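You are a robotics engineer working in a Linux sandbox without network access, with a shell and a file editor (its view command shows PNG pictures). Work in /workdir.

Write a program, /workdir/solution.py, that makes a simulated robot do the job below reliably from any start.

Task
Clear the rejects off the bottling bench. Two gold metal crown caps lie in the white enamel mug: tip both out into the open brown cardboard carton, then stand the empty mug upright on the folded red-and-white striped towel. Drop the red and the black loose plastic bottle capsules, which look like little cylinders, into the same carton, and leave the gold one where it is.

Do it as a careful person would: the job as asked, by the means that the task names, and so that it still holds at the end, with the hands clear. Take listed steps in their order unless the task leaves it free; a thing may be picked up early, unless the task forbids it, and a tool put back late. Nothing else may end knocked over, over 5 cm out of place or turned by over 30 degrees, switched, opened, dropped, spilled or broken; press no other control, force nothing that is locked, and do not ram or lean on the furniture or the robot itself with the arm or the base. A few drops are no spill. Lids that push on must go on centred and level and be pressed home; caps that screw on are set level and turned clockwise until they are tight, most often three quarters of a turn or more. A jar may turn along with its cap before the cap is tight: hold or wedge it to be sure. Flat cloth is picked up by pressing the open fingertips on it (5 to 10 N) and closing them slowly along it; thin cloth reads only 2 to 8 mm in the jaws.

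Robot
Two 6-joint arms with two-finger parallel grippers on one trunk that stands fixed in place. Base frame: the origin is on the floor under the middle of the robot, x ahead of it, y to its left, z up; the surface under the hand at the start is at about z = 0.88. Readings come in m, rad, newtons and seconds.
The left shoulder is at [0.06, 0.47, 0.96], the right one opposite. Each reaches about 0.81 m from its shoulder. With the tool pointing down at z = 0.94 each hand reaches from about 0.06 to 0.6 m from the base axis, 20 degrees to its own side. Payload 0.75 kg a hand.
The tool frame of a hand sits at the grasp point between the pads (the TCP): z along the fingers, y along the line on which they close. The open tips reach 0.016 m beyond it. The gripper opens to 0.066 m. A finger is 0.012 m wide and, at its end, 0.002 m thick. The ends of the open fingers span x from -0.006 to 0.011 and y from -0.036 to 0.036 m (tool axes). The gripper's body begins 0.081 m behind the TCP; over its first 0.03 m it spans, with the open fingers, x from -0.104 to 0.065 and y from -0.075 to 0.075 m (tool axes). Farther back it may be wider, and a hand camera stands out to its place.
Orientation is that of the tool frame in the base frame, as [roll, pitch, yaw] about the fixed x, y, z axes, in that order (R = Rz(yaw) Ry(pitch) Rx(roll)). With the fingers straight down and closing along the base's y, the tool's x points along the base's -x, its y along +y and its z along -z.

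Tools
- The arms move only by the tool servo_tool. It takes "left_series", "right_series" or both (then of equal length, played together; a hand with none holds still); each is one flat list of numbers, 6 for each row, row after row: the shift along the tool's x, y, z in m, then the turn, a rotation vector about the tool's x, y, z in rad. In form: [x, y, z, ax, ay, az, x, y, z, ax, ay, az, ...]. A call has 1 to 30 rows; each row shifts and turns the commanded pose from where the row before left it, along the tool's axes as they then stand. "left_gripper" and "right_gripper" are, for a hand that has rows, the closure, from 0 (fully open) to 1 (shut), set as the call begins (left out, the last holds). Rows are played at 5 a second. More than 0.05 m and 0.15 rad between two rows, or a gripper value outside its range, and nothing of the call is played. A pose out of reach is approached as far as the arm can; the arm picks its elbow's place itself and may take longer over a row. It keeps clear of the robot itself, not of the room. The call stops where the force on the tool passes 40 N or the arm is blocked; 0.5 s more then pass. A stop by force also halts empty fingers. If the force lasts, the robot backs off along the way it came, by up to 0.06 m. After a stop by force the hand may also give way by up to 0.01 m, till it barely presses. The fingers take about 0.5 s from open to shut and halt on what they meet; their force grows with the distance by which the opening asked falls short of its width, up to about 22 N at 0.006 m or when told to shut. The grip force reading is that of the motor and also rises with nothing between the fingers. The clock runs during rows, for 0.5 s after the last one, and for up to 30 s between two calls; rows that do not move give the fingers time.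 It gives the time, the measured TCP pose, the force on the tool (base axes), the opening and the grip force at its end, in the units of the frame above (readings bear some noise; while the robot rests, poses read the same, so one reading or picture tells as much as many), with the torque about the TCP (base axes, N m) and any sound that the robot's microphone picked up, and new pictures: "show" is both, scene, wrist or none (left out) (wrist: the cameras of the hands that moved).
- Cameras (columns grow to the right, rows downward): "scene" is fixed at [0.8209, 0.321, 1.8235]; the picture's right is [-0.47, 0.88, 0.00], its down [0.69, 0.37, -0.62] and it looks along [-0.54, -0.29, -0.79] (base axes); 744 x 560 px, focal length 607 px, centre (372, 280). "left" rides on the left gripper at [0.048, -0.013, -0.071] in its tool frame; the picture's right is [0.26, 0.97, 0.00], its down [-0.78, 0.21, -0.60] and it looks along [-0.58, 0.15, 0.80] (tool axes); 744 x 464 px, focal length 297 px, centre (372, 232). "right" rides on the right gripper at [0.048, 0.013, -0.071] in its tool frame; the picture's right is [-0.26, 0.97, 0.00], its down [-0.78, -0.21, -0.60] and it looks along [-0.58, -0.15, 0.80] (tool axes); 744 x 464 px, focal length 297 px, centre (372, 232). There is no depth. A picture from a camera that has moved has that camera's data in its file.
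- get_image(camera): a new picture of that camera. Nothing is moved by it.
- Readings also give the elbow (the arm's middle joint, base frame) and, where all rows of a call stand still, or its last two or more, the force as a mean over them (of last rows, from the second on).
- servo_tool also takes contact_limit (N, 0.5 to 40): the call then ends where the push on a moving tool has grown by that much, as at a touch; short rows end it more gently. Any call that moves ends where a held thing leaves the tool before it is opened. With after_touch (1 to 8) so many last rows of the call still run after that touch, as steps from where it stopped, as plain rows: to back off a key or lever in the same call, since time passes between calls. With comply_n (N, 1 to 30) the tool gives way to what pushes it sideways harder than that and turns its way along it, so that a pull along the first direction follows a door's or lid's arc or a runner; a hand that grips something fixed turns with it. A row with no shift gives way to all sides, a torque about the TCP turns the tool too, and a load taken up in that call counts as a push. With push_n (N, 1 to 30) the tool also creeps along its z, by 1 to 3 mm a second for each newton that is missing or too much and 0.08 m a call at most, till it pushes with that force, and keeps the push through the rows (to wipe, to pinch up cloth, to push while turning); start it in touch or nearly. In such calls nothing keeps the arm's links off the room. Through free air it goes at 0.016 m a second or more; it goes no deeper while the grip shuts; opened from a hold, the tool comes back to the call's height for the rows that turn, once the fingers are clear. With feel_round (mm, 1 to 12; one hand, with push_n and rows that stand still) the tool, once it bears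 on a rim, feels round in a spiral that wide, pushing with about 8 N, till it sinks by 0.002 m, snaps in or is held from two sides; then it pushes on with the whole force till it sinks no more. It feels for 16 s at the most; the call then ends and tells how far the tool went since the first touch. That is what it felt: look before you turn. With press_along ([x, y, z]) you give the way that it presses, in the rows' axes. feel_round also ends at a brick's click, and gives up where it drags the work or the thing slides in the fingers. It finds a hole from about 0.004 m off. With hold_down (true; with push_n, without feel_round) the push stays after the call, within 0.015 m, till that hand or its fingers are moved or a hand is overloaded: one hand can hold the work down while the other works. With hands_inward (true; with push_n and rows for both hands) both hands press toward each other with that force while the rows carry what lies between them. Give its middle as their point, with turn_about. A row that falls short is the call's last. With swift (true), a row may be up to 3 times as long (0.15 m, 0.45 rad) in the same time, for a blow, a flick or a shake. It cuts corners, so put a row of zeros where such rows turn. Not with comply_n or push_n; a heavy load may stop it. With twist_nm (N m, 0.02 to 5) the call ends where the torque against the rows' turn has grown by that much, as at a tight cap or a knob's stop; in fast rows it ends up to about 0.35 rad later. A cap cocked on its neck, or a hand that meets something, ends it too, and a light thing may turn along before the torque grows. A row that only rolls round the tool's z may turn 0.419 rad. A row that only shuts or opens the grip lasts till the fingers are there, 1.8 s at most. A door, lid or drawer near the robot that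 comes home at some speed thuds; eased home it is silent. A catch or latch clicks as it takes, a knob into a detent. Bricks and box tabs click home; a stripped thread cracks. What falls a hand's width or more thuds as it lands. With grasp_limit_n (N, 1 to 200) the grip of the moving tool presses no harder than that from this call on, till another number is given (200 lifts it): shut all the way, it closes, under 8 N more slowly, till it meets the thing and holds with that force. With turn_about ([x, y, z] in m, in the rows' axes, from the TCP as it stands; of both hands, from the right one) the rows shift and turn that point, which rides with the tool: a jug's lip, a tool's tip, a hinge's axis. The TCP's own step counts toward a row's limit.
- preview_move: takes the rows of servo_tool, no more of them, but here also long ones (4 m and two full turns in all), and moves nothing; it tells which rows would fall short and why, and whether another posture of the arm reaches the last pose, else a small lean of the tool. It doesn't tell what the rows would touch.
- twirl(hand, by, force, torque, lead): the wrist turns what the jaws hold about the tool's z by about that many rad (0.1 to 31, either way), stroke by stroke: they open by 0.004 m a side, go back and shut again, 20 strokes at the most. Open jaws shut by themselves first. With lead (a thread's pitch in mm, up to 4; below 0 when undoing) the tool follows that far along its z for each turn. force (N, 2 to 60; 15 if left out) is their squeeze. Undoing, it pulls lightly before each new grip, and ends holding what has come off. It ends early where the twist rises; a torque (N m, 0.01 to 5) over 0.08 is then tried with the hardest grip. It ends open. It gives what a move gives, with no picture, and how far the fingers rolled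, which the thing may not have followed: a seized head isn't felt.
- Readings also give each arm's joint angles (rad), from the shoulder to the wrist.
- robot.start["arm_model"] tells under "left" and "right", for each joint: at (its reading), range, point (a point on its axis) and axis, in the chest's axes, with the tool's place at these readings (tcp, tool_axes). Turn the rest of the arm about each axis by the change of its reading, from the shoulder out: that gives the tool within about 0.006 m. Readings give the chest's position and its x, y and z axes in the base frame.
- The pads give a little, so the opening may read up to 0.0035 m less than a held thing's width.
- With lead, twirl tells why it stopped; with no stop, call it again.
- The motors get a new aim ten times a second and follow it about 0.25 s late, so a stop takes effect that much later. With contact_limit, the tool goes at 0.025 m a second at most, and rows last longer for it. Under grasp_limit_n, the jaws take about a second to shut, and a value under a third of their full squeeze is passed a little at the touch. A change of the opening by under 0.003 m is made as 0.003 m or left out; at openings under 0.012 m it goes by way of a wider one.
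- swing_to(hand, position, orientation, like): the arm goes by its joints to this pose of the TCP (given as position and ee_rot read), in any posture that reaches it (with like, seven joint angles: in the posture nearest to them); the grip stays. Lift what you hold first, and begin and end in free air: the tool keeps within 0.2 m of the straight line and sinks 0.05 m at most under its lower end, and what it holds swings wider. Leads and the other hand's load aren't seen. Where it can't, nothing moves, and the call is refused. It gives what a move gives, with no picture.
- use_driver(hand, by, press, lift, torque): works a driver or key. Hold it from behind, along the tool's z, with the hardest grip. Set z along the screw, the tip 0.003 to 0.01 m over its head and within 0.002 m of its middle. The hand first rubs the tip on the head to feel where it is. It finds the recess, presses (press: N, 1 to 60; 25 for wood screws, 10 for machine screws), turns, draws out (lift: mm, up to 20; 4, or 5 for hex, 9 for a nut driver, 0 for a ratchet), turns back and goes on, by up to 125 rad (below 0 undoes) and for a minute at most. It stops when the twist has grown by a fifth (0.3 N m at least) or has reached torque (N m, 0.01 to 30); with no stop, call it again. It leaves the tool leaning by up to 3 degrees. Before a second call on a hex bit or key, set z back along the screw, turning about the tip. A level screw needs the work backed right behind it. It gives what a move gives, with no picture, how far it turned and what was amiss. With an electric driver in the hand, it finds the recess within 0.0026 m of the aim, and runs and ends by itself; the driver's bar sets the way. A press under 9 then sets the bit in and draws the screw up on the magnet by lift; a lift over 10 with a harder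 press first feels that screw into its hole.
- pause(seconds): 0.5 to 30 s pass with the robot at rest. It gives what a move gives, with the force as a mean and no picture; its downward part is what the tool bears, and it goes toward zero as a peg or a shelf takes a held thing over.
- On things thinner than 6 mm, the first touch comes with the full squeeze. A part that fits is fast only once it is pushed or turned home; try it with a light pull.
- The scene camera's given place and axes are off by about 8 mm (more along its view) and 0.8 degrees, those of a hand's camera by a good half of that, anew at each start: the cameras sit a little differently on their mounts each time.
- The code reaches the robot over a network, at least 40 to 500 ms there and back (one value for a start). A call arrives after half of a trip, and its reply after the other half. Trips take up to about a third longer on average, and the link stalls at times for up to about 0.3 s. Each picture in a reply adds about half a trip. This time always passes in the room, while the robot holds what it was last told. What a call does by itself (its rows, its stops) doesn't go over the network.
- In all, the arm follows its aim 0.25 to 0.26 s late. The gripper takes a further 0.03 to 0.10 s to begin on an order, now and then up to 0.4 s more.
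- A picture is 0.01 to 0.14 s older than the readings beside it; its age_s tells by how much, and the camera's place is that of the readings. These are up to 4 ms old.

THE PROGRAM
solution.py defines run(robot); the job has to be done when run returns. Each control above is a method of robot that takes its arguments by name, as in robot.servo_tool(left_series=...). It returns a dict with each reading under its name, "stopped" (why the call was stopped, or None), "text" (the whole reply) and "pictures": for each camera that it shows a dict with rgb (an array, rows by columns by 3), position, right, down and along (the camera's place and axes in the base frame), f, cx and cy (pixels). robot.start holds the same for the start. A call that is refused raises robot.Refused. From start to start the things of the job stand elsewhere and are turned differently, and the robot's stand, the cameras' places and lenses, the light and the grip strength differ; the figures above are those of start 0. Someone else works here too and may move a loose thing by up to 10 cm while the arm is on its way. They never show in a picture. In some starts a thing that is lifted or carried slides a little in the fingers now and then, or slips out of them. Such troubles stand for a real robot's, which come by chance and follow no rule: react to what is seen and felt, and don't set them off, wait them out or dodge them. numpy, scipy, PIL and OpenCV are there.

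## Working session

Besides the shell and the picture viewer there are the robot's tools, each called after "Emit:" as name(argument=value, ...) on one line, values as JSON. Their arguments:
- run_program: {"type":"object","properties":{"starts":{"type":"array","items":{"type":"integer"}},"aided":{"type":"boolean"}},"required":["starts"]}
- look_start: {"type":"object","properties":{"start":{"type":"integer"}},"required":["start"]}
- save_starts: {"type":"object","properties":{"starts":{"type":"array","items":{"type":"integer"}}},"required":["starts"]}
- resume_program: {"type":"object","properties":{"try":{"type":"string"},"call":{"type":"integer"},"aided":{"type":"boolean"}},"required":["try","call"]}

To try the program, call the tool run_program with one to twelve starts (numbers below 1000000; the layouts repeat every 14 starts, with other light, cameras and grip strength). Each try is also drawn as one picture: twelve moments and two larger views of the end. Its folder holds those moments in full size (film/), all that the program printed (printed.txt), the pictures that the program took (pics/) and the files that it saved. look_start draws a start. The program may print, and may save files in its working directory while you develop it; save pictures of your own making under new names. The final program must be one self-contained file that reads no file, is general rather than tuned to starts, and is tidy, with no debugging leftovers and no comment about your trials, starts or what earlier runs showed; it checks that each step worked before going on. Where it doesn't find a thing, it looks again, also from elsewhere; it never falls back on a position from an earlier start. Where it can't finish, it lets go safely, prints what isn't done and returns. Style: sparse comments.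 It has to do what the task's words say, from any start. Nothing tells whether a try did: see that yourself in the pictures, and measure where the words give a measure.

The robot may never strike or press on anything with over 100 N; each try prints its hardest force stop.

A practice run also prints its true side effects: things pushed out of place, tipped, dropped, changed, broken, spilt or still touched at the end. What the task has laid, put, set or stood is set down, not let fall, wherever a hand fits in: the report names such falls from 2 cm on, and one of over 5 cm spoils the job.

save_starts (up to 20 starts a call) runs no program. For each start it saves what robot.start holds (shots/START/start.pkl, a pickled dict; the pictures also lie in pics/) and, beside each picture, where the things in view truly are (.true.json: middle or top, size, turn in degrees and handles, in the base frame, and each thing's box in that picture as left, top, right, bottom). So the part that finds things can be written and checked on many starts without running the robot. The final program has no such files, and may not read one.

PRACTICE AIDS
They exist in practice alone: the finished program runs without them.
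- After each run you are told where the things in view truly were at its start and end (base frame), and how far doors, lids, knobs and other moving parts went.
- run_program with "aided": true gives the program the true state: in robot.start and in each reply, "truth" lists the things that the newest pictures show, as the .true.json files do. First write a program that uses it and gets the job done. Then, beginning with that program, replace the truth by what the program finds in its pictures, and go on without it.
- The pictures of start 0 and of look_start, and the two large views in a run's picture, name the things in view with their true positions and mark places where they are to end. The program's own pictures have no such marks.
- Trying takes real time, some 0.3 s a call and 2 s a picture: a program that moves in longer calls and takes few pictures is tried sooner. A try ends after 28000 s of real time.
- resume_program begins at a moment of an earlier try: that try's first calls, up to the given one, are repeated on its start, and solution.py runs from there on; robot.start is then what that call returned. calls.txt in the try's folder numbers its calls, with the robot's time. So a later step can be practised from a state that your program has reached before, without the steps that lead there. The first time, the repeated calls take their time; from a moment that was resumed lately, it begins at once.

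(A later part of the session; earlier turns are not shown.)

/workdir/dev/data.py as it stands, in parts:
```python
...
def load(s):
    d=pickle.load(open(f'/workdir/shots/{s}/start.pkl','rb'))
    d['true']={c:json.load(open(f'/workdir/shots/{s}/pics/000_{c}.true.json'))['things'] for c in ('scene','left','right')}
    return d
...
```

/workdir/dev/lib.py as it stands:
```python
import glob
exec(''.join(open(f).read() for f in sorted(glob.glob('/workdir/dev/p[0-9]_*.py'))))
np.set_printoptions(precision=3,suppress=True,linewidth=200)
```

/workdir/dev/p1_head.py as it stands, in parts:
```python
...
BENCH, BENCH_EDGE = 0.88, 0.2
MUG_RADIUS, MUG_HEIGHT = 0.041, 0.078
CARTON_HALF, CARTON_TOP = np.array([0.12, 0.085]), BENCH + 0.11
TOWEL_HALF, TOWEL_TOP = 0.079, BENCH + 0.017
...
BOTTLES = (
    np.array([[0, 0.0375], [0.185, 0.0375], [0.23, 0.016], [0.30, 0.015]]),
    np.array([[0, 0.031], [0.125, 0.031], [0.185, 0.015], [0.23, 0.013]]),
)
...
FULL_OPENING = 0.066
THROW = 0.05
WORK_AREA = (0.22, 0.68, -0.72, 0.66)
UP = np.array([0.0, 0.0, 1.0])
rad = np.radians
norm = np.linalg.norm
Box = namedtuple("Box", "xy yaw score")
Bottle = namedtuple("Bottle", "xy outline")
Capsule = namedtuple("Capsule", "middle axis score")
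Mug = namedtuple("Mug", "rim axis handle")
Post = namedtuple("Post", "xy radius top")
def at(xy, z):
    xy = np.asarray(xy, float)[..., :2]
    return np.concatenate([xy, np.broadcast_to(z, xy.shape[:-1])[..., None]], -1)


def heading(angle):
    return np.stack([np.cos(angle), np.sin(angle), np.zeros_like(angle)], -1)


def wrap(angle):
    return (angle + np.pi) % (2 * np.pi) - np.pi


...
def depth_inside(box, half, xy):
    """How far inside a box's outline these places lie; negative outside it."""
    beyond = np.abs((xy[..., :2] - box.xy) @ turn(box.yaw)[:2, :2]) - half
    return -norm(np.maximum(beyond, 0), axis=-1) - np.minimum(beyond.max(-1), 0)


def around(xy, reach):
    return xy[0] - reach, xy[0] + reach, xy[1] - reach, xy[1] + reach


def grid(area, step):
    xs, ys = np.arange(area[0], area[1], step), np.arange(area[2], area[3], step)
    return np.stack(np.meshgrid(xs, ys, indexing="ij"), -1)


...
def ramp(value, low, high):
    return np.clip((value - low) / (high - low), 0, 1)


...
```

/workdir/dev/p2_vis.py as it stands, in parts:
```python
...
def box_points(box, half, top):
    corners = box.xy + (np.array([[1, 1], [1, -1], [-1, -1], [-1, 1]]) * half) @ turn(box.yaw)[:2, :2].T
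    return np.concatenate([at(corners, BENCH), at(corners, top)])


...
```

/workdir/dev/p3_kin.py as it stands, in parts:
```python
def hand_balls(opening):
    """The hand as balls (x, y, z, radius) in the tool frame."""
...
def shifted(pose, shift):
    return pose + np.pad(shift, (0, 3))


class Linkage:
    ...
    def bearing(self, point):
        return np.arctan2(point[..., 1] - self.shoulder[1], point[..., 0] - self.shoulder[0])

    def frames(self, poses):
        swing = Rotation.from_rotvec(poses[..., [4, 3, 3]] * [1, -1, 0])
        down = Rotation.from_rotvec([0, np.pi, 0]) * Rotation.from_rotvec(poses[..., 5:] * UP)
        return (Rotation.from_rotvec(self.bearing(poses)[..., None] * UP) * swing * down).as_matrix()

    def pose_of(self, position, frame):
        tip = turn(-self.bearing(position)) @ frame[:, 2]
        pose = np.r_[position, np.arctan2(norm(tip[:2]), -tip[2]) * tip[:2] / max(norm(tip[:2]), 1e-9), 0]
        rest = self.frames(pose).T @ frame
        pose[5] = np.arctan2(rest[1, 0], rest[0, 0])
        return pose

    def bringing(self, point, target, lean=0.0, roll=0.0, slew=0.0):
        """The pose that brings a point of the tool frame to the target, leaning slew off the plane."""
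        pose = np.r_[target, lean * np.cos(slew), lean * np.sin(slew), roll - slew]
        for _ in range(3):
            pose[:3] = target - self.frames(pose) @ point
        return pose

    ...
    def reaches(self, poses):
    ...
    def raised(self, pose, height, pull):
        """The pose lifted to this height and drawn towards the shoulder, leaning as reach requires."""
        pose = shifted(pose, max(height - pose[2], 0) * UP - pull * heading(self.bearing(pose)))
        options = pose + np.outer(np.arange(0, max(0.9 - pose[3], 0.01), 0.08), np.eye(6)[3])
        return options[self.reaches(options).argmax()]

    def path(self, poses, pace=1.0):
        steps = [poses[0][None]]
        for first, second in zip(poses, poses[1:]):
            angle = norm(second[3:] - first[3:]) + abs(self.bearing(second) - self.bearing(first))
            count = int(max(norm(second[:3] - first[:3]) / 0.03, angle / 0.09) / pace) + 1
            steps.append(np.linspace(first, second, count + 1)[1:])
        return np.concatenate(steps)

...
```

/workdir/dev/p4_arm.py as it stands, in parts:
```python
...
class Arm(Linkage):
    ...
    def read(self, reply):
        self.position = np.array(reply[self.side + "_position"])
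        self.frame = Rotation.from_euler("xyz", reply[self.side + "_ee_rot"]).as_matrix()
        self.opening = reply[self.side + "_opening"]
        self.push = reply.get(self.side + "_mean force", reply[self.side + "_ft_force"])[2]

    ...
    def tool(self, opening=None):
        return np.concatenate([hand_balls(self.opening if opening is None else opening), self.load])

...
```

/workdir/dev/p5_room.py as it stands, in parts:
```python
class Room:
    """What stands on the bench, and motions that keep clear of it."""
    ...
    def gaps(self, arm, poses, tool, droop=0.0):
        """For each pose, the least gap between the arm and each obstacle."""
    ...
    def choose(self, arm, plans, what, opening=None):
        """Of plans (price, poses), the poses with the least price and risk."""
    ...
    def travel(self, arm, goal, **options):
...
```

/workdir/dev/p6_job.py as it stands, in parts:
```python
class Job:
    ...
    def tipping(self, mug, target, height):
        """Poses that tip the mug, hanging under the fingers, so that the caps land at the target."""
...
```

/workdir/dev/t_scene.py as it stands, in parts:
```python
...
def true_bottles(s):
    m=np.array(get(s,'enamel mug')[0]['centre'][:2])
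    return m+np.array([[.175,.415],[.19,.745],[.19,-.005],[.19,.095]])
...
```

View /workdir/runs/007_start4/film.png

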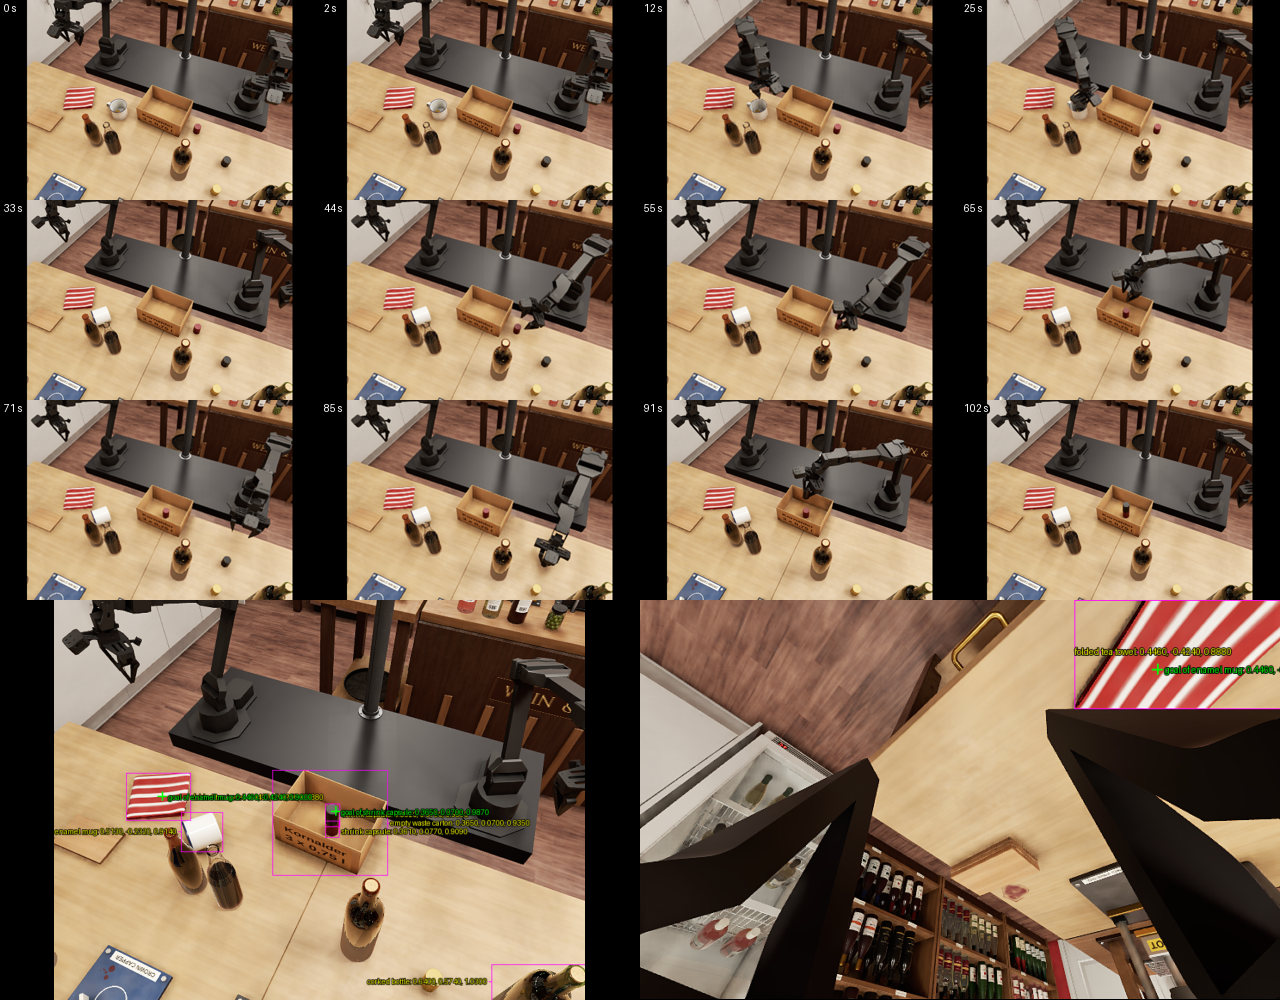

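```bash
cd /workdir/dev; cat > /tmp/r.py <<'E'
import sys,pickle;sys.path.insert(0,'/workdir/dev')
from lib import *;from data import *
class R: start=load(4)
j=Job(R);a=j.right
j.room.carton=Box(np.array([.365,.071]),1.51,.7)
mug=Mug(np.array([.004,-.04,-.018]),np.array([.043,.038,-.998]),np.array([.5,-.86,0]))
poses,m=j.tipping(mug,j.room.carton.xy,1.17);print(np.array(poses),m,[norm(p[:2]-a.shoulder[:2]) for p in poses])
ready = a.bringing(np.zeros(3), poses[0][:3] - 0.06 * heading(a.bearing(poses[0])) + 0.02 * UP, rad(55), rad(45))
print(a.reaches(ready),ready)
for L in (0,10,20,30,40,50,60,70,80,90):
    print(L,[max([r for r in np.arange(.1,.8,.01) if a.reaches(np.r_[.06+r,-.47,z,rad(L),0,0])],default=0).round(2) for z in (.91,.95,1.0,1.05,1.1,1.15,1.2,1.25)])
E
python3 /tmp/r.py | sed 's/np.float64//g'
```

```text
[[0.382 0.152 1.17  1.396 0.    0.785]
 [0.376 0.142 1.17  1.571 0.    0.785]
 [0.37  0.13  1.17  1.745 0.    0.785]
 [0.364 0.119 1.182 1.92  0.    0.785]
 [0.358 0.108 1.199 2.094 0.    0.785]
 [0.352 0.097 1.217 2.269 0.    0.785]
 [0.347 0.087 1.23  2.443 0.    0.785]] 0.085 [(0.7008461866477705), (0.6886076776959624), (0.6758244819879925), (0.6628857749889269), (0.6501847980665147), (0.6381068593717037), (0.6270169540813643)]
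False [0.355 0.099 1.19  0.96  0.    0.785]Traceback (most recent call last):
  File "/tmp/r.py", line 11, in <module>
    print(L,[max([r for r in np.arange(.1,.8,.01) if a.reaches(np.r_[.06+r,-.47,z,rad(L),0,0])],default=0).round(2) for z in (.91,.95,1.0,1.05,1.1,1.15,1.2,1.25)])
             ^^^^^^^^^^^^^^^^^^^^^^^^^^^^^^^^^^^^^^^^^^^^^^^^^^^^^^^^^^^^^^^^^^^^^^^^^^^^^^^^^^^^^^^^^^^^^^^^^^^
AttributeError: 'int' object has no attribute 'round'
```

```bash
cd /workdir/dev; python3 - <<'E'
p='/workdir/dev/p3_kin.py';s=open(p).read()
s=s.replace('''    def path(self''','''    def drawn_in(self, pose):
        """The pose drawn towards the shoulder as far as reach requires."""
        options = pose - np.outer(np.arange(0, 0.25, 0.005), np.pad(heading(self.bearing(pose)), (0, 3)))
        return options[self.reaches(options).argmax()]

    def path(self''')
s=s.replace("        return options[self.reaches(options).argmax()]\n\n    def drawn_in","        reached = self.reaches(options)\n        return options[reached.argmax()] if reached.any() else self.drawn_in(options[-1])\n\n    def drawn_in")
open(p,'w').write(s)
p='/workdir/dev/p5_room.py';s=open(p).read()
s=s.rstrip('\n')+'''

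    def viewpoint(self, arm, target, leans):
        plans = [(0.3 * abs(lean - leans[0]) + 0.1 * abs(roll) + back, [arm.bringing([-0.02, 0, back], target, lean, roll)])
                 for lean in leans for roll in rad([0, -30, 30, -60, 60]) for back in (0.17, 0.23)]
        return self.choose(arm, plans, "look at the bench", FULL_OPENING)[0]

    def mug_grasp(self, arm, mug):
        """Poses over and at the rim, with one finger inside the mug."""
        plans = []
        for lean in rad([0, 8, 16]):
            for roll in rad(np.arange(-100, 61, 10)):
                grasp = arm.bringing(RIM_IN_HAND, mug.rim, lean, roll)
                plans.append((3 * lean + 0.15 * abs(roll + 0.3), [arm.raised(grasp, grasp[2] + 0.06, 0), grasp]))
        return self.choose(arm, plans, "the mug's rim", RIM_OPENING)

    def tipping(self, arm, mug):
        """Poses that tip the mug, hanging under the fingers, so that the caps land in the carton."""
        plans = []
        for offset in grid(around((0, 0), 0.041), 0.02).reshape(-1, 2):
            poses, target = [], self.carton.xy + offset
            for lean in rad(np.arange(85, 156, 10)):
                pose = np.r_[target, 1.15 + 0.06 * ramp(lean, 1.8, 2.4), lean, 0, rad(45)]
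                for _ in range(3):
                    frame = arm.frames(pose)
                    axis = frame @ mug.axis
                    down = axis * axis[2] - UP
                    lip = frame @ mug.rim + MUG_RADIUS * down / norm(down)
                    pose[:2] = target - lip[:2] - THROW * axis[:2] / norm(axis[:2])
                poses.append(pose)
                if axis[2] < np.cos(rad(133)):
                    break
            for rise in (0, 0.02, 0.04, 0.07):
                reached = [arm.drawn_in(shifted(pose, rise * UP)) for pose in poses]
                landings = (target + np.subtract(reached, poses)[:, :2])[-4:-1]
                margin = depth_inside(self.carton, CARTON_HALF, landings).min()
                if margin > 0.03:
                    ready = arm.drawn_in(np.r_[reached[0][:3] + 0.02 * UP, rad(55), 0, rad(45)])
                    plans.append((12 * (CARTON_HALF[1] - margin) + 2 * norm(landings[0] - self.carton.xy) + 4 * rise,
                                  [arm.raised(ready, 0, 0.02), *reached]))
        return self.choose(arm, plans, "tip the mug over the carton")

    def standing(self, arm, mug, foot):
        """Poses over and at the place where the held mug is to stand upright."""
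        plans, tilt = [], np.cross(mug.axis, -UP)
        upright = Rotation.from_rotvec(tilt * np.arcsin(norm(tilt)) / max(norm(tilt), 1e-9)).as_matrix()
        for roll in rad(np.arange(-90, 61, 15)):
            frame = arm.frames(np.r_[foot, 0, 0, roll]) @ upright
            pose = arm.pose_of(foot + MUG_HEIGHT * UP - frame @ mug.rim, frame)
            if arm.reaches(pose):
                plans.append((0.15 * abs(roll), [arm.raised(pose, pose[2] + 0.09, 0), shifted(pose, 0.04 * UP)]))
        above, near = self.choose(arm, plans, "stand the mug down")
        return above, shifted(near, -0.04 * UP)

    def capsule_grasp(self, arm, capsule):
        """Poses short of the capsule and with the fingers on both sides of it."""
        plans, across = [], np.arctan2(capsule.axis[1], capsule.axis[0]) - arm.bearing(capsule.middle)
        for slew in rad(np.arange(-90, 91, 15)) if capsule.axis[2] > 0.5 else wrap(across + np.array([0, np.pi])):
            for lean in rad(np.arange(0, 51, 10)):
                grasp = arm.bringing(CAPSULE_IN_HAND, capsule.middle, lean, slew=slew)
                hover = shifted(grasp, -0.065 * arm.frames(grasp)[:, 2])
                plans.append((0.2 * abs(slew) + 0.3 * abs(lean - 0.4), [hover, grasp, shifted(grasp, 0.05 * UP)]))
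        return self.choose(arm, plans, "the capsule", FULL_OPENING)[:2]

    def dropping(self, arm, taken):
        """Poses over and in the carton's mouth, away from the places of earlier drops."""
        plans = []
        for offset in grid(around((0, 0), 0.041), 0.02).reshape(-1, 2):
            xy = self.carton.xy + offset
            price = 3 * norm(offset) + sum(20 * max(0.045 - norm(xy - other), 0) for other in taken)
            for lean in rad([15, 25, 35, 45]):
                for height in (0.99, 1.02, 1.05):
                    pose = arm.bringing(CAPSULE_IN_HAND, at(xy, height), lean)
                    plans.append((price + 5 * height + 0.2 * abs(lean - 0.5), [arm.raised(pose, 1.08, 0), pose]))
        return self.choose(arm, plans, "the carton", 0.06)


'''
open(p,'w').write(s)
p='/workdir/dev/p1_head.py';s=open(p).read()
s=s.replace("THROW = 0.05\n","""# Where the middles of the mug's rim and of a capsule are held, in the tool frame.
RIM_IN_HAND, CAPSULE_IN_HAND = np.array([0.003, -MUG_RADIUS, -0.015]), np.array([0.003, 0, 0.006])
RIM_OPENING = 0.046
# How far beyond the mug's lip the caps land.
THROW = 0.05
""")
open(p,'w').write(s)
E
cat > t_plan.py <<'E'
import sys,time;sys.path.insert(0,'/workdir/dev')
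from lib import *;from data import *;from t_scene import true_bottles
class Mock(Arm):
    def move(s,*poses,opening=None,**k):
        if opening is not None: s.opening=opening
        if poses:
            st=s.path([s.pose,*poses]);s.rows+=len(st)
            g=s.room.gaps(s,st,hand_balls(s.opening));s.least=min(s.least,g[:,:8].min())
            s.pose=poses[-1].copy()
def trial(s,rng,move):
    class R: start=load(s)
    room=Room();r,l=Mock(R,'right'),Mock(R,'left')
    for a in(r,l):a.rows=0;a.least=1;a.room=room
    mug=np.array(get(s,'enamel mug')[0]['centre'][:2])+[0,.016];C=get(s,'empty waste carton')[0];T=np.array(get(s,'folded tea towel')[0]['centre'][:2])
    allc=np.array(sorted(c['centre'][:2] for c in get(s,'shrink capsule')));caps=allc[:2].copy()
    B=true_bottles(s);room.bottles=[Bottle(b,BOTTLES[0]) for b in B];car=Box(np.array(C['centre'][:2]),rad(C['yaw']),1);note=''
    for _ in range(1000 if move else 0):
        d=heading(rng.uniform(0,7))[:2]*rng.uniform(.04,.1);m,c,t,k=mug,car,T,caps.copy()
        if move=='mug':m=mug+d
        if move=='carton':c=car._replace(xy=car.xy+d)
        if move=='towel':t=T+d
        if move=='cap':k[rng.integers(2)]+=d
        ok=(depth_inside(c,CARTON_HALF,m)<-.06 and (depth_inside(c,CARTON_HALF,k)<-.035).all() and (depth_inside(c,CARTON_HALF,B)<-.05).all() and norm(m-t)>.15
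            and norm(B-m,axis=1).min()>.1 and norm(B[:,None]-k,axis=2).min()>.075 and norm(k[0]-k[1])>.055 and k[:,0].min()>.25 and m[0]>.27 and t[0]>.29 and box_points(c,CARTON_HALF,1)[:,0].min()>.2)
        if ok: mug,car,T,caps=m,c,t,k;note=f'{move} {d}';break
    room.carton=car;out=f'{s:2d} {note:24s}';D=lambda p:np.degrees(p[3:]).round().astype(int)
    try:
        M=Mug(at(mug,BENCH+MUG_HEIGHT),UP,np.array([0,-1.,0]))
        room.things['mug']=[Post(mug,.044,.958),Post(mug+[0,-.058],.018,.958)]
        room.travel(r,room.viewpoint(r,M.rim,rad([0,10,20,30,40])));out+=f'view{D(r.pose)}'
        room.things['mug'].pop(0);h,g=room.mug_grasp(r,M);out+=f' grasp{D(g)}'
        room.travel(r,h);r.move(g,opening=.046);r.opening=.003;del room.things['mug'];F=r.frames(g)
        ax=F[2]*[1,0,1];H=Mug(RIM_IN_HAND,ax/norm(ax),M.handle@F);mid=H.rim-H.axis*.039
        r.load=np.array([[*mid,.058],[*(mid+.052*H.handle),.032]]);r.move(r.raised(g,g[2]+.07,0))
        P=room.tipping(r,H);F=r.frames(P[4]);a=F@H.axis;dn=a*a[2]-UP;land=(P[4][:3]+F@H.rim+.041*dn/norm(dn))[:2]+THROW*a[:2]/norm(a[:2])
        out+=f' tip z{P[1][2]:.2f} m{depth_inside(car,CARTON_HALF,land):.3f} gap{room.gaps(r,r.path(P),r.tool()).min():.3f}'
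        room.travel(r,P[0]);r.move(*P);r.move(*P[::-1])
        a,p=room.standing(r,H,at(T,TOWEL_TOP));room.travel(r,a);r.move(p);out+=f' stand{D(p)}'
        room.things['mug']=[Post(T,.075,.975)];taken=[]
        for i in(0,1): room.things[i]=[Post(caps[i],.022,.93)]
        for i in(0,1):
            K=Capsule(at(caps[i],.905),UP,1)
            room.travel(l,room.viewpoint(l,K.middle,rad([20,10,30,40,50])),opening=.066);del room.things[i]
            h,g=room.capsule_grasp(l,K);out+=f' cap{D(g)} {room.gaps(l,l.path([h,g]),l.tool())[:,[0,1,2,3,-1]].min():.3f}'
            room.travel(l,h);l.move(g,opening=.032);l.load=np.array([[.003,0,.006,.031]]);l.move(shifted(g,.05*UP))
            a,p=room.dropping(l,taken);room.travel(l,a);l.move(p);l.move(a);taken.append(p[:2]);l.load=np.zeros((0,4));out+=f' z{p[2]:.2f}'
    except Trouble as t: out+=f' TROUBLE {t}'
    print(out,f'rows {r.rows} {l.rows} bottle {r.least:.3f} {l.least:.3f}',flush=True)
rng=np.random.default_rng(int(sys.argv[2]) if len(sys.argv)>2 else 0)
for move in sys.argv[1].split(','):
    for s in range(14): trial(s,rng,None if move=='none' else move)
E
time python3 t_plan.py none,mug > /tmp/o1 & python3 t_plan.py carton,cap > /tmp/o2; wait; cat /tmp/o1 /tmp/o2 | tr -s ' '
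```

```text
 0 view[0 0 0] grasp[ 0 0 -20] tip z1.15 m0.084 gap0.035 stand[0 0 9] cap[20 0 0] 0.166 z1.00 cap[40 0 0] 0.048 z1.00 rows 119 99 bottle 0.087 0.048
 1 view[0 0 0] grasp[ 0 0 -20] tip z1.15 m0.084 gap0.039 stand[0 0 8] cap[ 26 -15 30] 0.030 z1.00 cap[30 0 0] 0.069 z1.00 rows 118 108 bottle 0.087 0.069
 2 view[0 0 0] grasp[ 0 0 -20] tip z1.15 m0.084 gap0.035 stand[0 0 7] cap[20 0 0] 0.107 z1.00 cap[30 0 0] 0.056 z1.00 rows 120 99 bottle 0.087 0.056
 3 view[0 0 0] grasp[ 0 0 -20] tip z1.19 m0.084 gap0.030 stand[0 0 8] cap[ 26 15 -30] 0.043 z1.00 cap[20 0 0] 0.075 z1.00 rows 110 106 bottle 0.066 0.023
 4 view[10 0 0] grasp[ 0 0 -20] tip z1.15 m0.084 gap0.033 stand[0 0 6] cap[ 26 -15 30] 0.041 z1.00 cap[20 0 0] 0.109 z1.00 rows 123 109 bottle 0.087 0.102
 5 view[10 0 0] grasp[ 0 0 -20] tip z1.15 m0.084 gap0.041 stand[0 0 5] cap[20 0 0] 0.082 z1.00 cap[29 -8 15] 0.042 z1.00 rows 121 93 bottle 0.088 0.069
 6 view[10 0 0] grasp[ 0 0 -20] tip z1.15 m0.084 gap0.047 stand[0 0 7] cap[ 26 -15 30] 0.054 z1.00 cap[ 21 -21 45] 0.034 z1.00 rows 119 117 bottle 0.087 0.085
 7 view[0 0 0] grasp[ 0 0 -20] tip z1.15 m0.084 gap0.032 stand[0 0 8] cap[20 0 0] 0.105 z1.00 cap[ 26 -15 30] 0.062 z1.00 rows 125 102 bottle 0.087 0.065
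 8 view[0 0 0] grasp[ 0 0 -20] tip z1.15 m0.084 gap0.033 stand[0 0 8] cap[30 0 0] 0.051 z1.00 cap[ 26 -15 30] 0.036 z1.00 rows 120 104 bottle 0.087 0.053
 9 view[0 0 0] grasp[ 0 0 -30] tip z1.15 m0.084 gap0.033 stand[0 0 6] cap[20 0 0] 0.092 z1.00 cap[30 0 0] 0.067 z1.00 rows 126 101 bottle 0.087 0.067
10 view[0 0 0] grasp[ 0 0 -20] tip z1.15 m0.084 gap0.034 stand[0 0 8] cap[20 0 0] 0.141 z1.00 cap[30 0 0] 0.040 z1.00 rows 122 96 bottle 0.087 0.040
11 view[10 0 0] grasp[ 0 0 -10] tip z1.15 m0.084 gap0.042 stand[0 0 6] cap[20 0 0] 0.083 z1.00 cap[ 26 -15 30] 0.041 z1.00 rows 118 101 bottle 0.087 0.059
12 view[10 0 0] grasp[ 0 0 -30] tip z1.15 m0.084 gap0.034 stand[0 0 6] cap[20 0 0] 0.159 z1.00 cap[20 0 0] 0.091 z1.00 rows 127 104 bottle 0.087 0.083
13 view[10 0 0] grasp[ 0 0 -20] tip z1.15 m0.084 gap0.033 stand[0 0 8] cap[20 0 0] 0.125 z1.00 cap[50 0 0] 0.045 z1.00 rows 117 97 bottle 0.087 0.063
 0 mug [-0.014 -0.054] view[0 0 0] grasp[ 0 0 -20] tip z1.15 m0.084 gap0.035 stand[0 0 9] cap[20 0 0] 0.166 z1.00 cap[40 0 0] 0.048 z1.00 rows 119 99 bottle 0.104 0.048
 1 mug [0.039 0.012] view[10 0 0] grasp[ 0 0 -20] tip z1.15 m0.084 gap0.039 stand[0 0 8] cap[ 26 -15 30] 0.030 z1.00 cap[30 0 0] 0.069 z1.00 rows 122 108 bottle 0.050 0.069
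 2 mug [ 0.079 -0.053] view[10 0 0] grasp[ 0 0 -20] tip z1.15 m0.084 gap0.035 stand[0 0 7] cap[20 0 0] 0.107 z1.00 cap[30 0 0] 0.056 z1.00 rows 127 99 bottle 0.021 0.056
 3 mug [-0.038 -0.075] view[0 0 0] grasp[ 0 0 -20] tip z1.19 m0.084 gap0.030 stand[0 0 8] cap[ 26 15 -30] 0.043 z1.00 cap[20 0 0] 0.075 z1.00 rows 108 106 bottle 0.066 0.023
 4 mug [-0.076 -0.059] view[0 0 0] grasp[ 0 0 -20] tip z1.15 m0.084 gap0.033 stand[0 0 6] cap[ 26 -15 30] 0.041 z1.00 cap[20 0 0] 0.109 z1.00 rows 120 109 bottle 0.150 0.102
 5 mug [ 0.034 -0.022] view[20 0 0] grasp[ 0 0 -20] tip z1.15 m0.084 gap0.041 stand[0 0 5] cap[20 0 0] 0.082 z1.00 cap[29 -8 15] 0.042 z1.00 rows 119 93 bottle 0.057 0.069
 6 mug [ 0.04 -0.012] view[20 0 0] grasp[ 0 0 -20] tip z1.15 m0.084 gap0.047 stand[0 0 7] cap[ 26 -15 30] 0.054 z1.00 cap[ 21 -21 45] 0.034 z1.00 rows 122 117 bottle 0.046 0.085
 7 mug [ 0.019 -0.047] view[0 0 0] grasp[ 0 0 -20] tip z1.15 m0.084 gap0.032 stand[0 0 8] cap[20 0 0] 0.105 z1.00 cap[ 26 -15 30] 0.062 z1.00 rows 123 102 bottle 0.070 0.065
 8 mug [ 0.07 -0.017] view[0 0 0] grasp[ 0 0 -20] tip z1.15 m0.084 gap0.033 stand[0 0 8] cap[30 0 0] 0.051 z1.00 cap[ 26 -15 30] 0.036 z1.00 rows 128 104 bottle 0.019 0.053
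 9 mug [0.047 0.009] view[10 0 0] grasp[ 0 0 -40] tip z1.15 m0.084 gap0.033 stand[0 0 6] cap[20 0 0] 0.092 z1.00 cap[30 0 0] 0.067 z1.00 rows 134 101 bottle 0.043 0.067
10 mug [-0.001 -0.079] view[0 0 0] grasp[ 0 0 -20] tip z1.15 m0.084 gap0.034 stand[0 0 8] cap[20 0 0] 0.141 z1.00 cap[30 0 0] 0.040 z1.00 rows 123 96 bottle 0.096 0.040
11 mug [-0.025 -0.058] view[0 0 0] grasp[ 0 0 -20] tip z1.15 m0.084 gap0.042 stand[0 0 6] cap[20 0 0] 0.083 z1.00 cap[ 26 -15 30] 0.041 z1.00 rows 120 101 bottle 0.116 0.059
12 mug [ 0.007 -0.079] view[0 0 0] grasp[ 0 0 -20] tip z1.15 m0.084 gap0.034 stand[0 0 6] cap[20 0 0] 0.159 z1.00 cap[20 0 0] 0.091 z1.00 rows 121 104 bottle 0.084 0.083
13 mug [ 0.007 -0.063] view[10 0 0] grasp[ 0 0 -20] tip z1.15 m0.084 gap0.033 stand[0 0 8] cap[20 0 0] 0.125 z1.00 cap[50 0 0] 0.045 z1.00 rows 115 97 bottle 0.086 0.063
 0 carton [0.039 0.012] view[0 0 0] grasp[ 0 0 -20] tip z1.15 m0.084 gap0.034 stand[0 0 9] cap[20 0 0] 0.157 z1.00 cap[40 0 0] 0.048 z1.00 rows 118 99 bottle 0.087 0.048
 1 carton [ 0.079 -0.053] view[0 0 0] grasp[ 0 0 -20] tip z1.15 m0.084 gap0.035 stand[0 0 8] cap[30 0 0] 0.047 z1.00 cap[30 0 0] 0.069 z1.00 rows 117 105 bottle 0.087 0.066
 2 carton [-0.033 0.056] view[0 0 0] grasp[ 0 0 -20] tip z1.15 m0.084 gap0.037 stand[0 0 7] cap[20 0 0] 0.071 z1.00 cap[ 26 -15 30] 0.057 z1.00 rows 119 101 bottle 0.087 0.057
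 3 carton [0.047 0.009] view[0 0 0] grasp[ 0 0 -20] tip z1.15 m0.065 gap0.022 stand[0 0 8] cap[ 21 21 -45] 0.075 z1.00 cap[20 0 0] 0.075 z1.06 rows 115 111 bottle 0.040 0.025
 4 carton [-0.05 -0.03] view[10 0 0] grasp[ 0 0 -40] tip z1.15 m0.084 gap0.032 stand[0 0 6] cap[19 -5 15] 0.040 z1.00 cap[20 0 0] 0.109 z1.00 rows 133 105 bottle 0.089 0.109
 5 carton [-0.09 -0.024] view[10 0 0] grasp[ 0 0 -20] tip z1.15 m0.084 gap0.044 stand[0 0 5] cap[20 0 0] 0.115 z1.00 cap[30 0 0] 0.068 z1.00 rows 123 97 bottle 0.088 0.068
 6 carton [0.059 0.016] view[10 0 0] grasp[ 0 0 -10] tip z1.15 m0.069 gap0.056 stand[0 0 7] cap[ 17 -10 30] 0.055 z1.00 cap[ 15 -26 60] 0.028 z1.00 rows 112 124 bottle 0.088 0.083
 7 carton [ 0.039 -0.038] view[0 0 0] grasp[ 0 0 -20] tip z1.15 m0.084 gap0.032 stand[0 0 8] cap[20 0 0] 0.139 z1.00 cap[30 0 0] 0.052 z1.00 rows 124 96 bottle 0.087 0.061
 8 carton [ 0.043 -0.006] view[0 0 0] grasp[ 0 0 -20] tip z1.15 m0.084 gap0.035 stand[0 0 8] cap[30 0 0] 0.063 z1.00 cap[29 -8 15] 0.035 z1.00 rows 119 97 bottle 0.087 0.049
 9 carton [-0.035 0.035] view[0 0 0] grasp[ 0 0 -10] tip z1.15 m0.084 gap0.032 stand[0 0 6] cap[20 0 0] 0.083 z1.00 cap[30 0 0] 0.067 z1.00 rows 120 98 bottle 0.085 0.067
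10 carton [-0.002 0.043] view[0 0 0] grasp[ 0 0 -20] tip z1.15 m0.084 gap0.035 stand[0 0 8] cap[20 0 0] 0.141 z1.00 cap[40 0 0] 0.065 z1.00 rows 122 96 bottle 0.087 0.065
11 carton [-0.04 0.07] view[10 0 0] grasp[ 0 0 -20] tip z1.15 m0.084 gap0.042 stand[0 0 6] cap[ 26 -15 30] 0.059 z1.00 cap[ 8 -29 75] 0.035 z1.00 rows 119 135 bottle 0.087 0.062
12 carton [0.017 0.095] view[10 0 0] grasp[ 0 0 -20] tip z1.15 m0.084 gap0.036 stand[0 0 6] cap[20 0 0] 0.131 z1.00 cap[20 0 0] 0.091 z1.00 rows 120 97 bottle 0.087 0.088
13 carton [-0.039 0.026] view[10 0 0] grasp[ 0 0 -20] tip z1.15 m0.084 gap0.032 stand[0 0 8] cap[20 0 0] 0.098 z1.00 cap[ 26 -15 30] 0.038 z1.00 rows 119 98 bottle 0.087 0.085
 0 cap [0.064 0.027] view[0 0 0] grasp[ 0 0 -20] tip z1.15 m0.084 gap0.035 stand[0 0 9] cap[20 0 0] 0.142 z1.00 cap[40 0 0] 0.048 z1.00 rows 119 98 bottle 0.087 0.048
 1 cap [-0.076 0.013] view[0 0 0] grasp[ 0 0 -20] tip z1.15 m0.084 gap0.039 stand[0 0 8] cap[ 26 -15 30] 0.037 z1.00 cap[30 0 0] 0.069 z1.00 rows 118 107 bottle 0.087 0.069
 2 cap [0.063 0.024] view[0 0 0] grasp[ 0 0 -20] tip z1.15 m0.084 gap0.035 stand[0 0 7] cap[20 0 0] 0.107 z1.00 cap[50 0 0] 0.035 z1.00 rows 120 103 bottle 0.087 0.032
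 3 cap [ 0.046 -0.046] view[0 0 0] grasp[ 0 0 -20] tip z1.19 m0.084 gap0.030 stand[0 0 8] cap[30 0 0] 0.050 z1.00 cap[40 0 0] 0.052 z1.00 rows 110 104 bottle 0.066 0.023
 4 cap [ 0.034 -0.075] view[10 0 0] grasp[ 0 0 -20] tip z1.15 m0.084 gap0.033 stand[0 0 6] cap[ 26 -15 30] 0.041 z1.00 cap[30 0 0] 0.058 z1.00 rows 123 108 bottle 0.087 0.058
 5 cap [0.058 0.06 ] view[10 0 0] grasp[ 0 0 -20] tip z1.15 m0.084 gap0.041 stand[0 0 5] cap[20 0 0] 0.082 z1.00 cap[30 0 0] 0.062 z1.00 rows 121 97 bottle 0.088 0.062
 6 cap [0.096 0.02 ] view[10 0 0] grasp[ 0 0 -20] tip z1.15 m0.084 gap0.047 stand[0 0 7] cap[ 26 -15 30] 0.054 z1.00 cap[40 0 0] 0.031 z1.00 rows 119 104 bottle 0.087 0.031
 7 cap [ 0.096 -0.023] view[0 0 0] grasp[ 0 0 -20] tip z1.15 m0.084 gap0.032 stand[0 0 8] cap[ 26 -15 30] 0.064 z1.00 cap[ 26 -15 30] 0.062 z1.00 rows 125 112 bottle 0.087 0.064
 8 cap [0.045 0.02 ] view[0 0 0] grasp[ 0 0 -20] tip z1.15 m0.084 gap0.033 stand[0 0 8] cap[30 0 0] 0.051 z1.00 cap[50 0 0] 0.026 z1.00 rows 120 103 bottle 0.087 0.049
 9 cap [ 0.089 -0.005] view[0 0 0] grasp[ 0 0 -30] tip z1.15 m0.084 gap0.033 stand[0 0 6] cap[20 0 0] 0.092 z1.00 cap[40 0 0] 0.040 z1.00 rows 126 106 bottle 0.087 0.045
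10 cap [-0.053 -0.012] view[0 0 0] grasp[ 0 0 -20] tip z1.15 m0.084 gap0.034 stand[0 0 8] cap[20 0 0] 0.141 z1.00 cap[20 0 0] 0.070 z1.00 rows 122 97 bottle 0.087 0.070
11 cap [0.055 0.01 ] view[10 0 0] grasp[ 0 0 -10] tip z1.15 m0.084 gap0.042 stand[0 0 6] cap[20 0 0] 0.083 z1.00 cap[ 35 -20 30] 0.046 z1.00 rows 118 105 bottle 0.087 0.049
12 cap [-0.054 -0.039] view[10 0 0] grasp[ 0 0 -30] tip z1.15 m0.084 gap0.034 stand[0 0 6] cap[20 0 0] 0.176 z1.00 cap[20 0 0] 0.091 z1.00 rows 127 103 bottle 0.087 0.083
13 cap [0.081 0.023] view[10 0 0] grasp[ 0 0 -20] tip z1.15 m0.084 gap0.033 stand[0 0 8] cap[20 0 0] 0.125 z1.00 cap[40 0 0] 0.038 z1.00 rows 117 93 bottle 0.087 0.046
real	0m27.100s
user	0m26.295s
sys	0m0.396s
```

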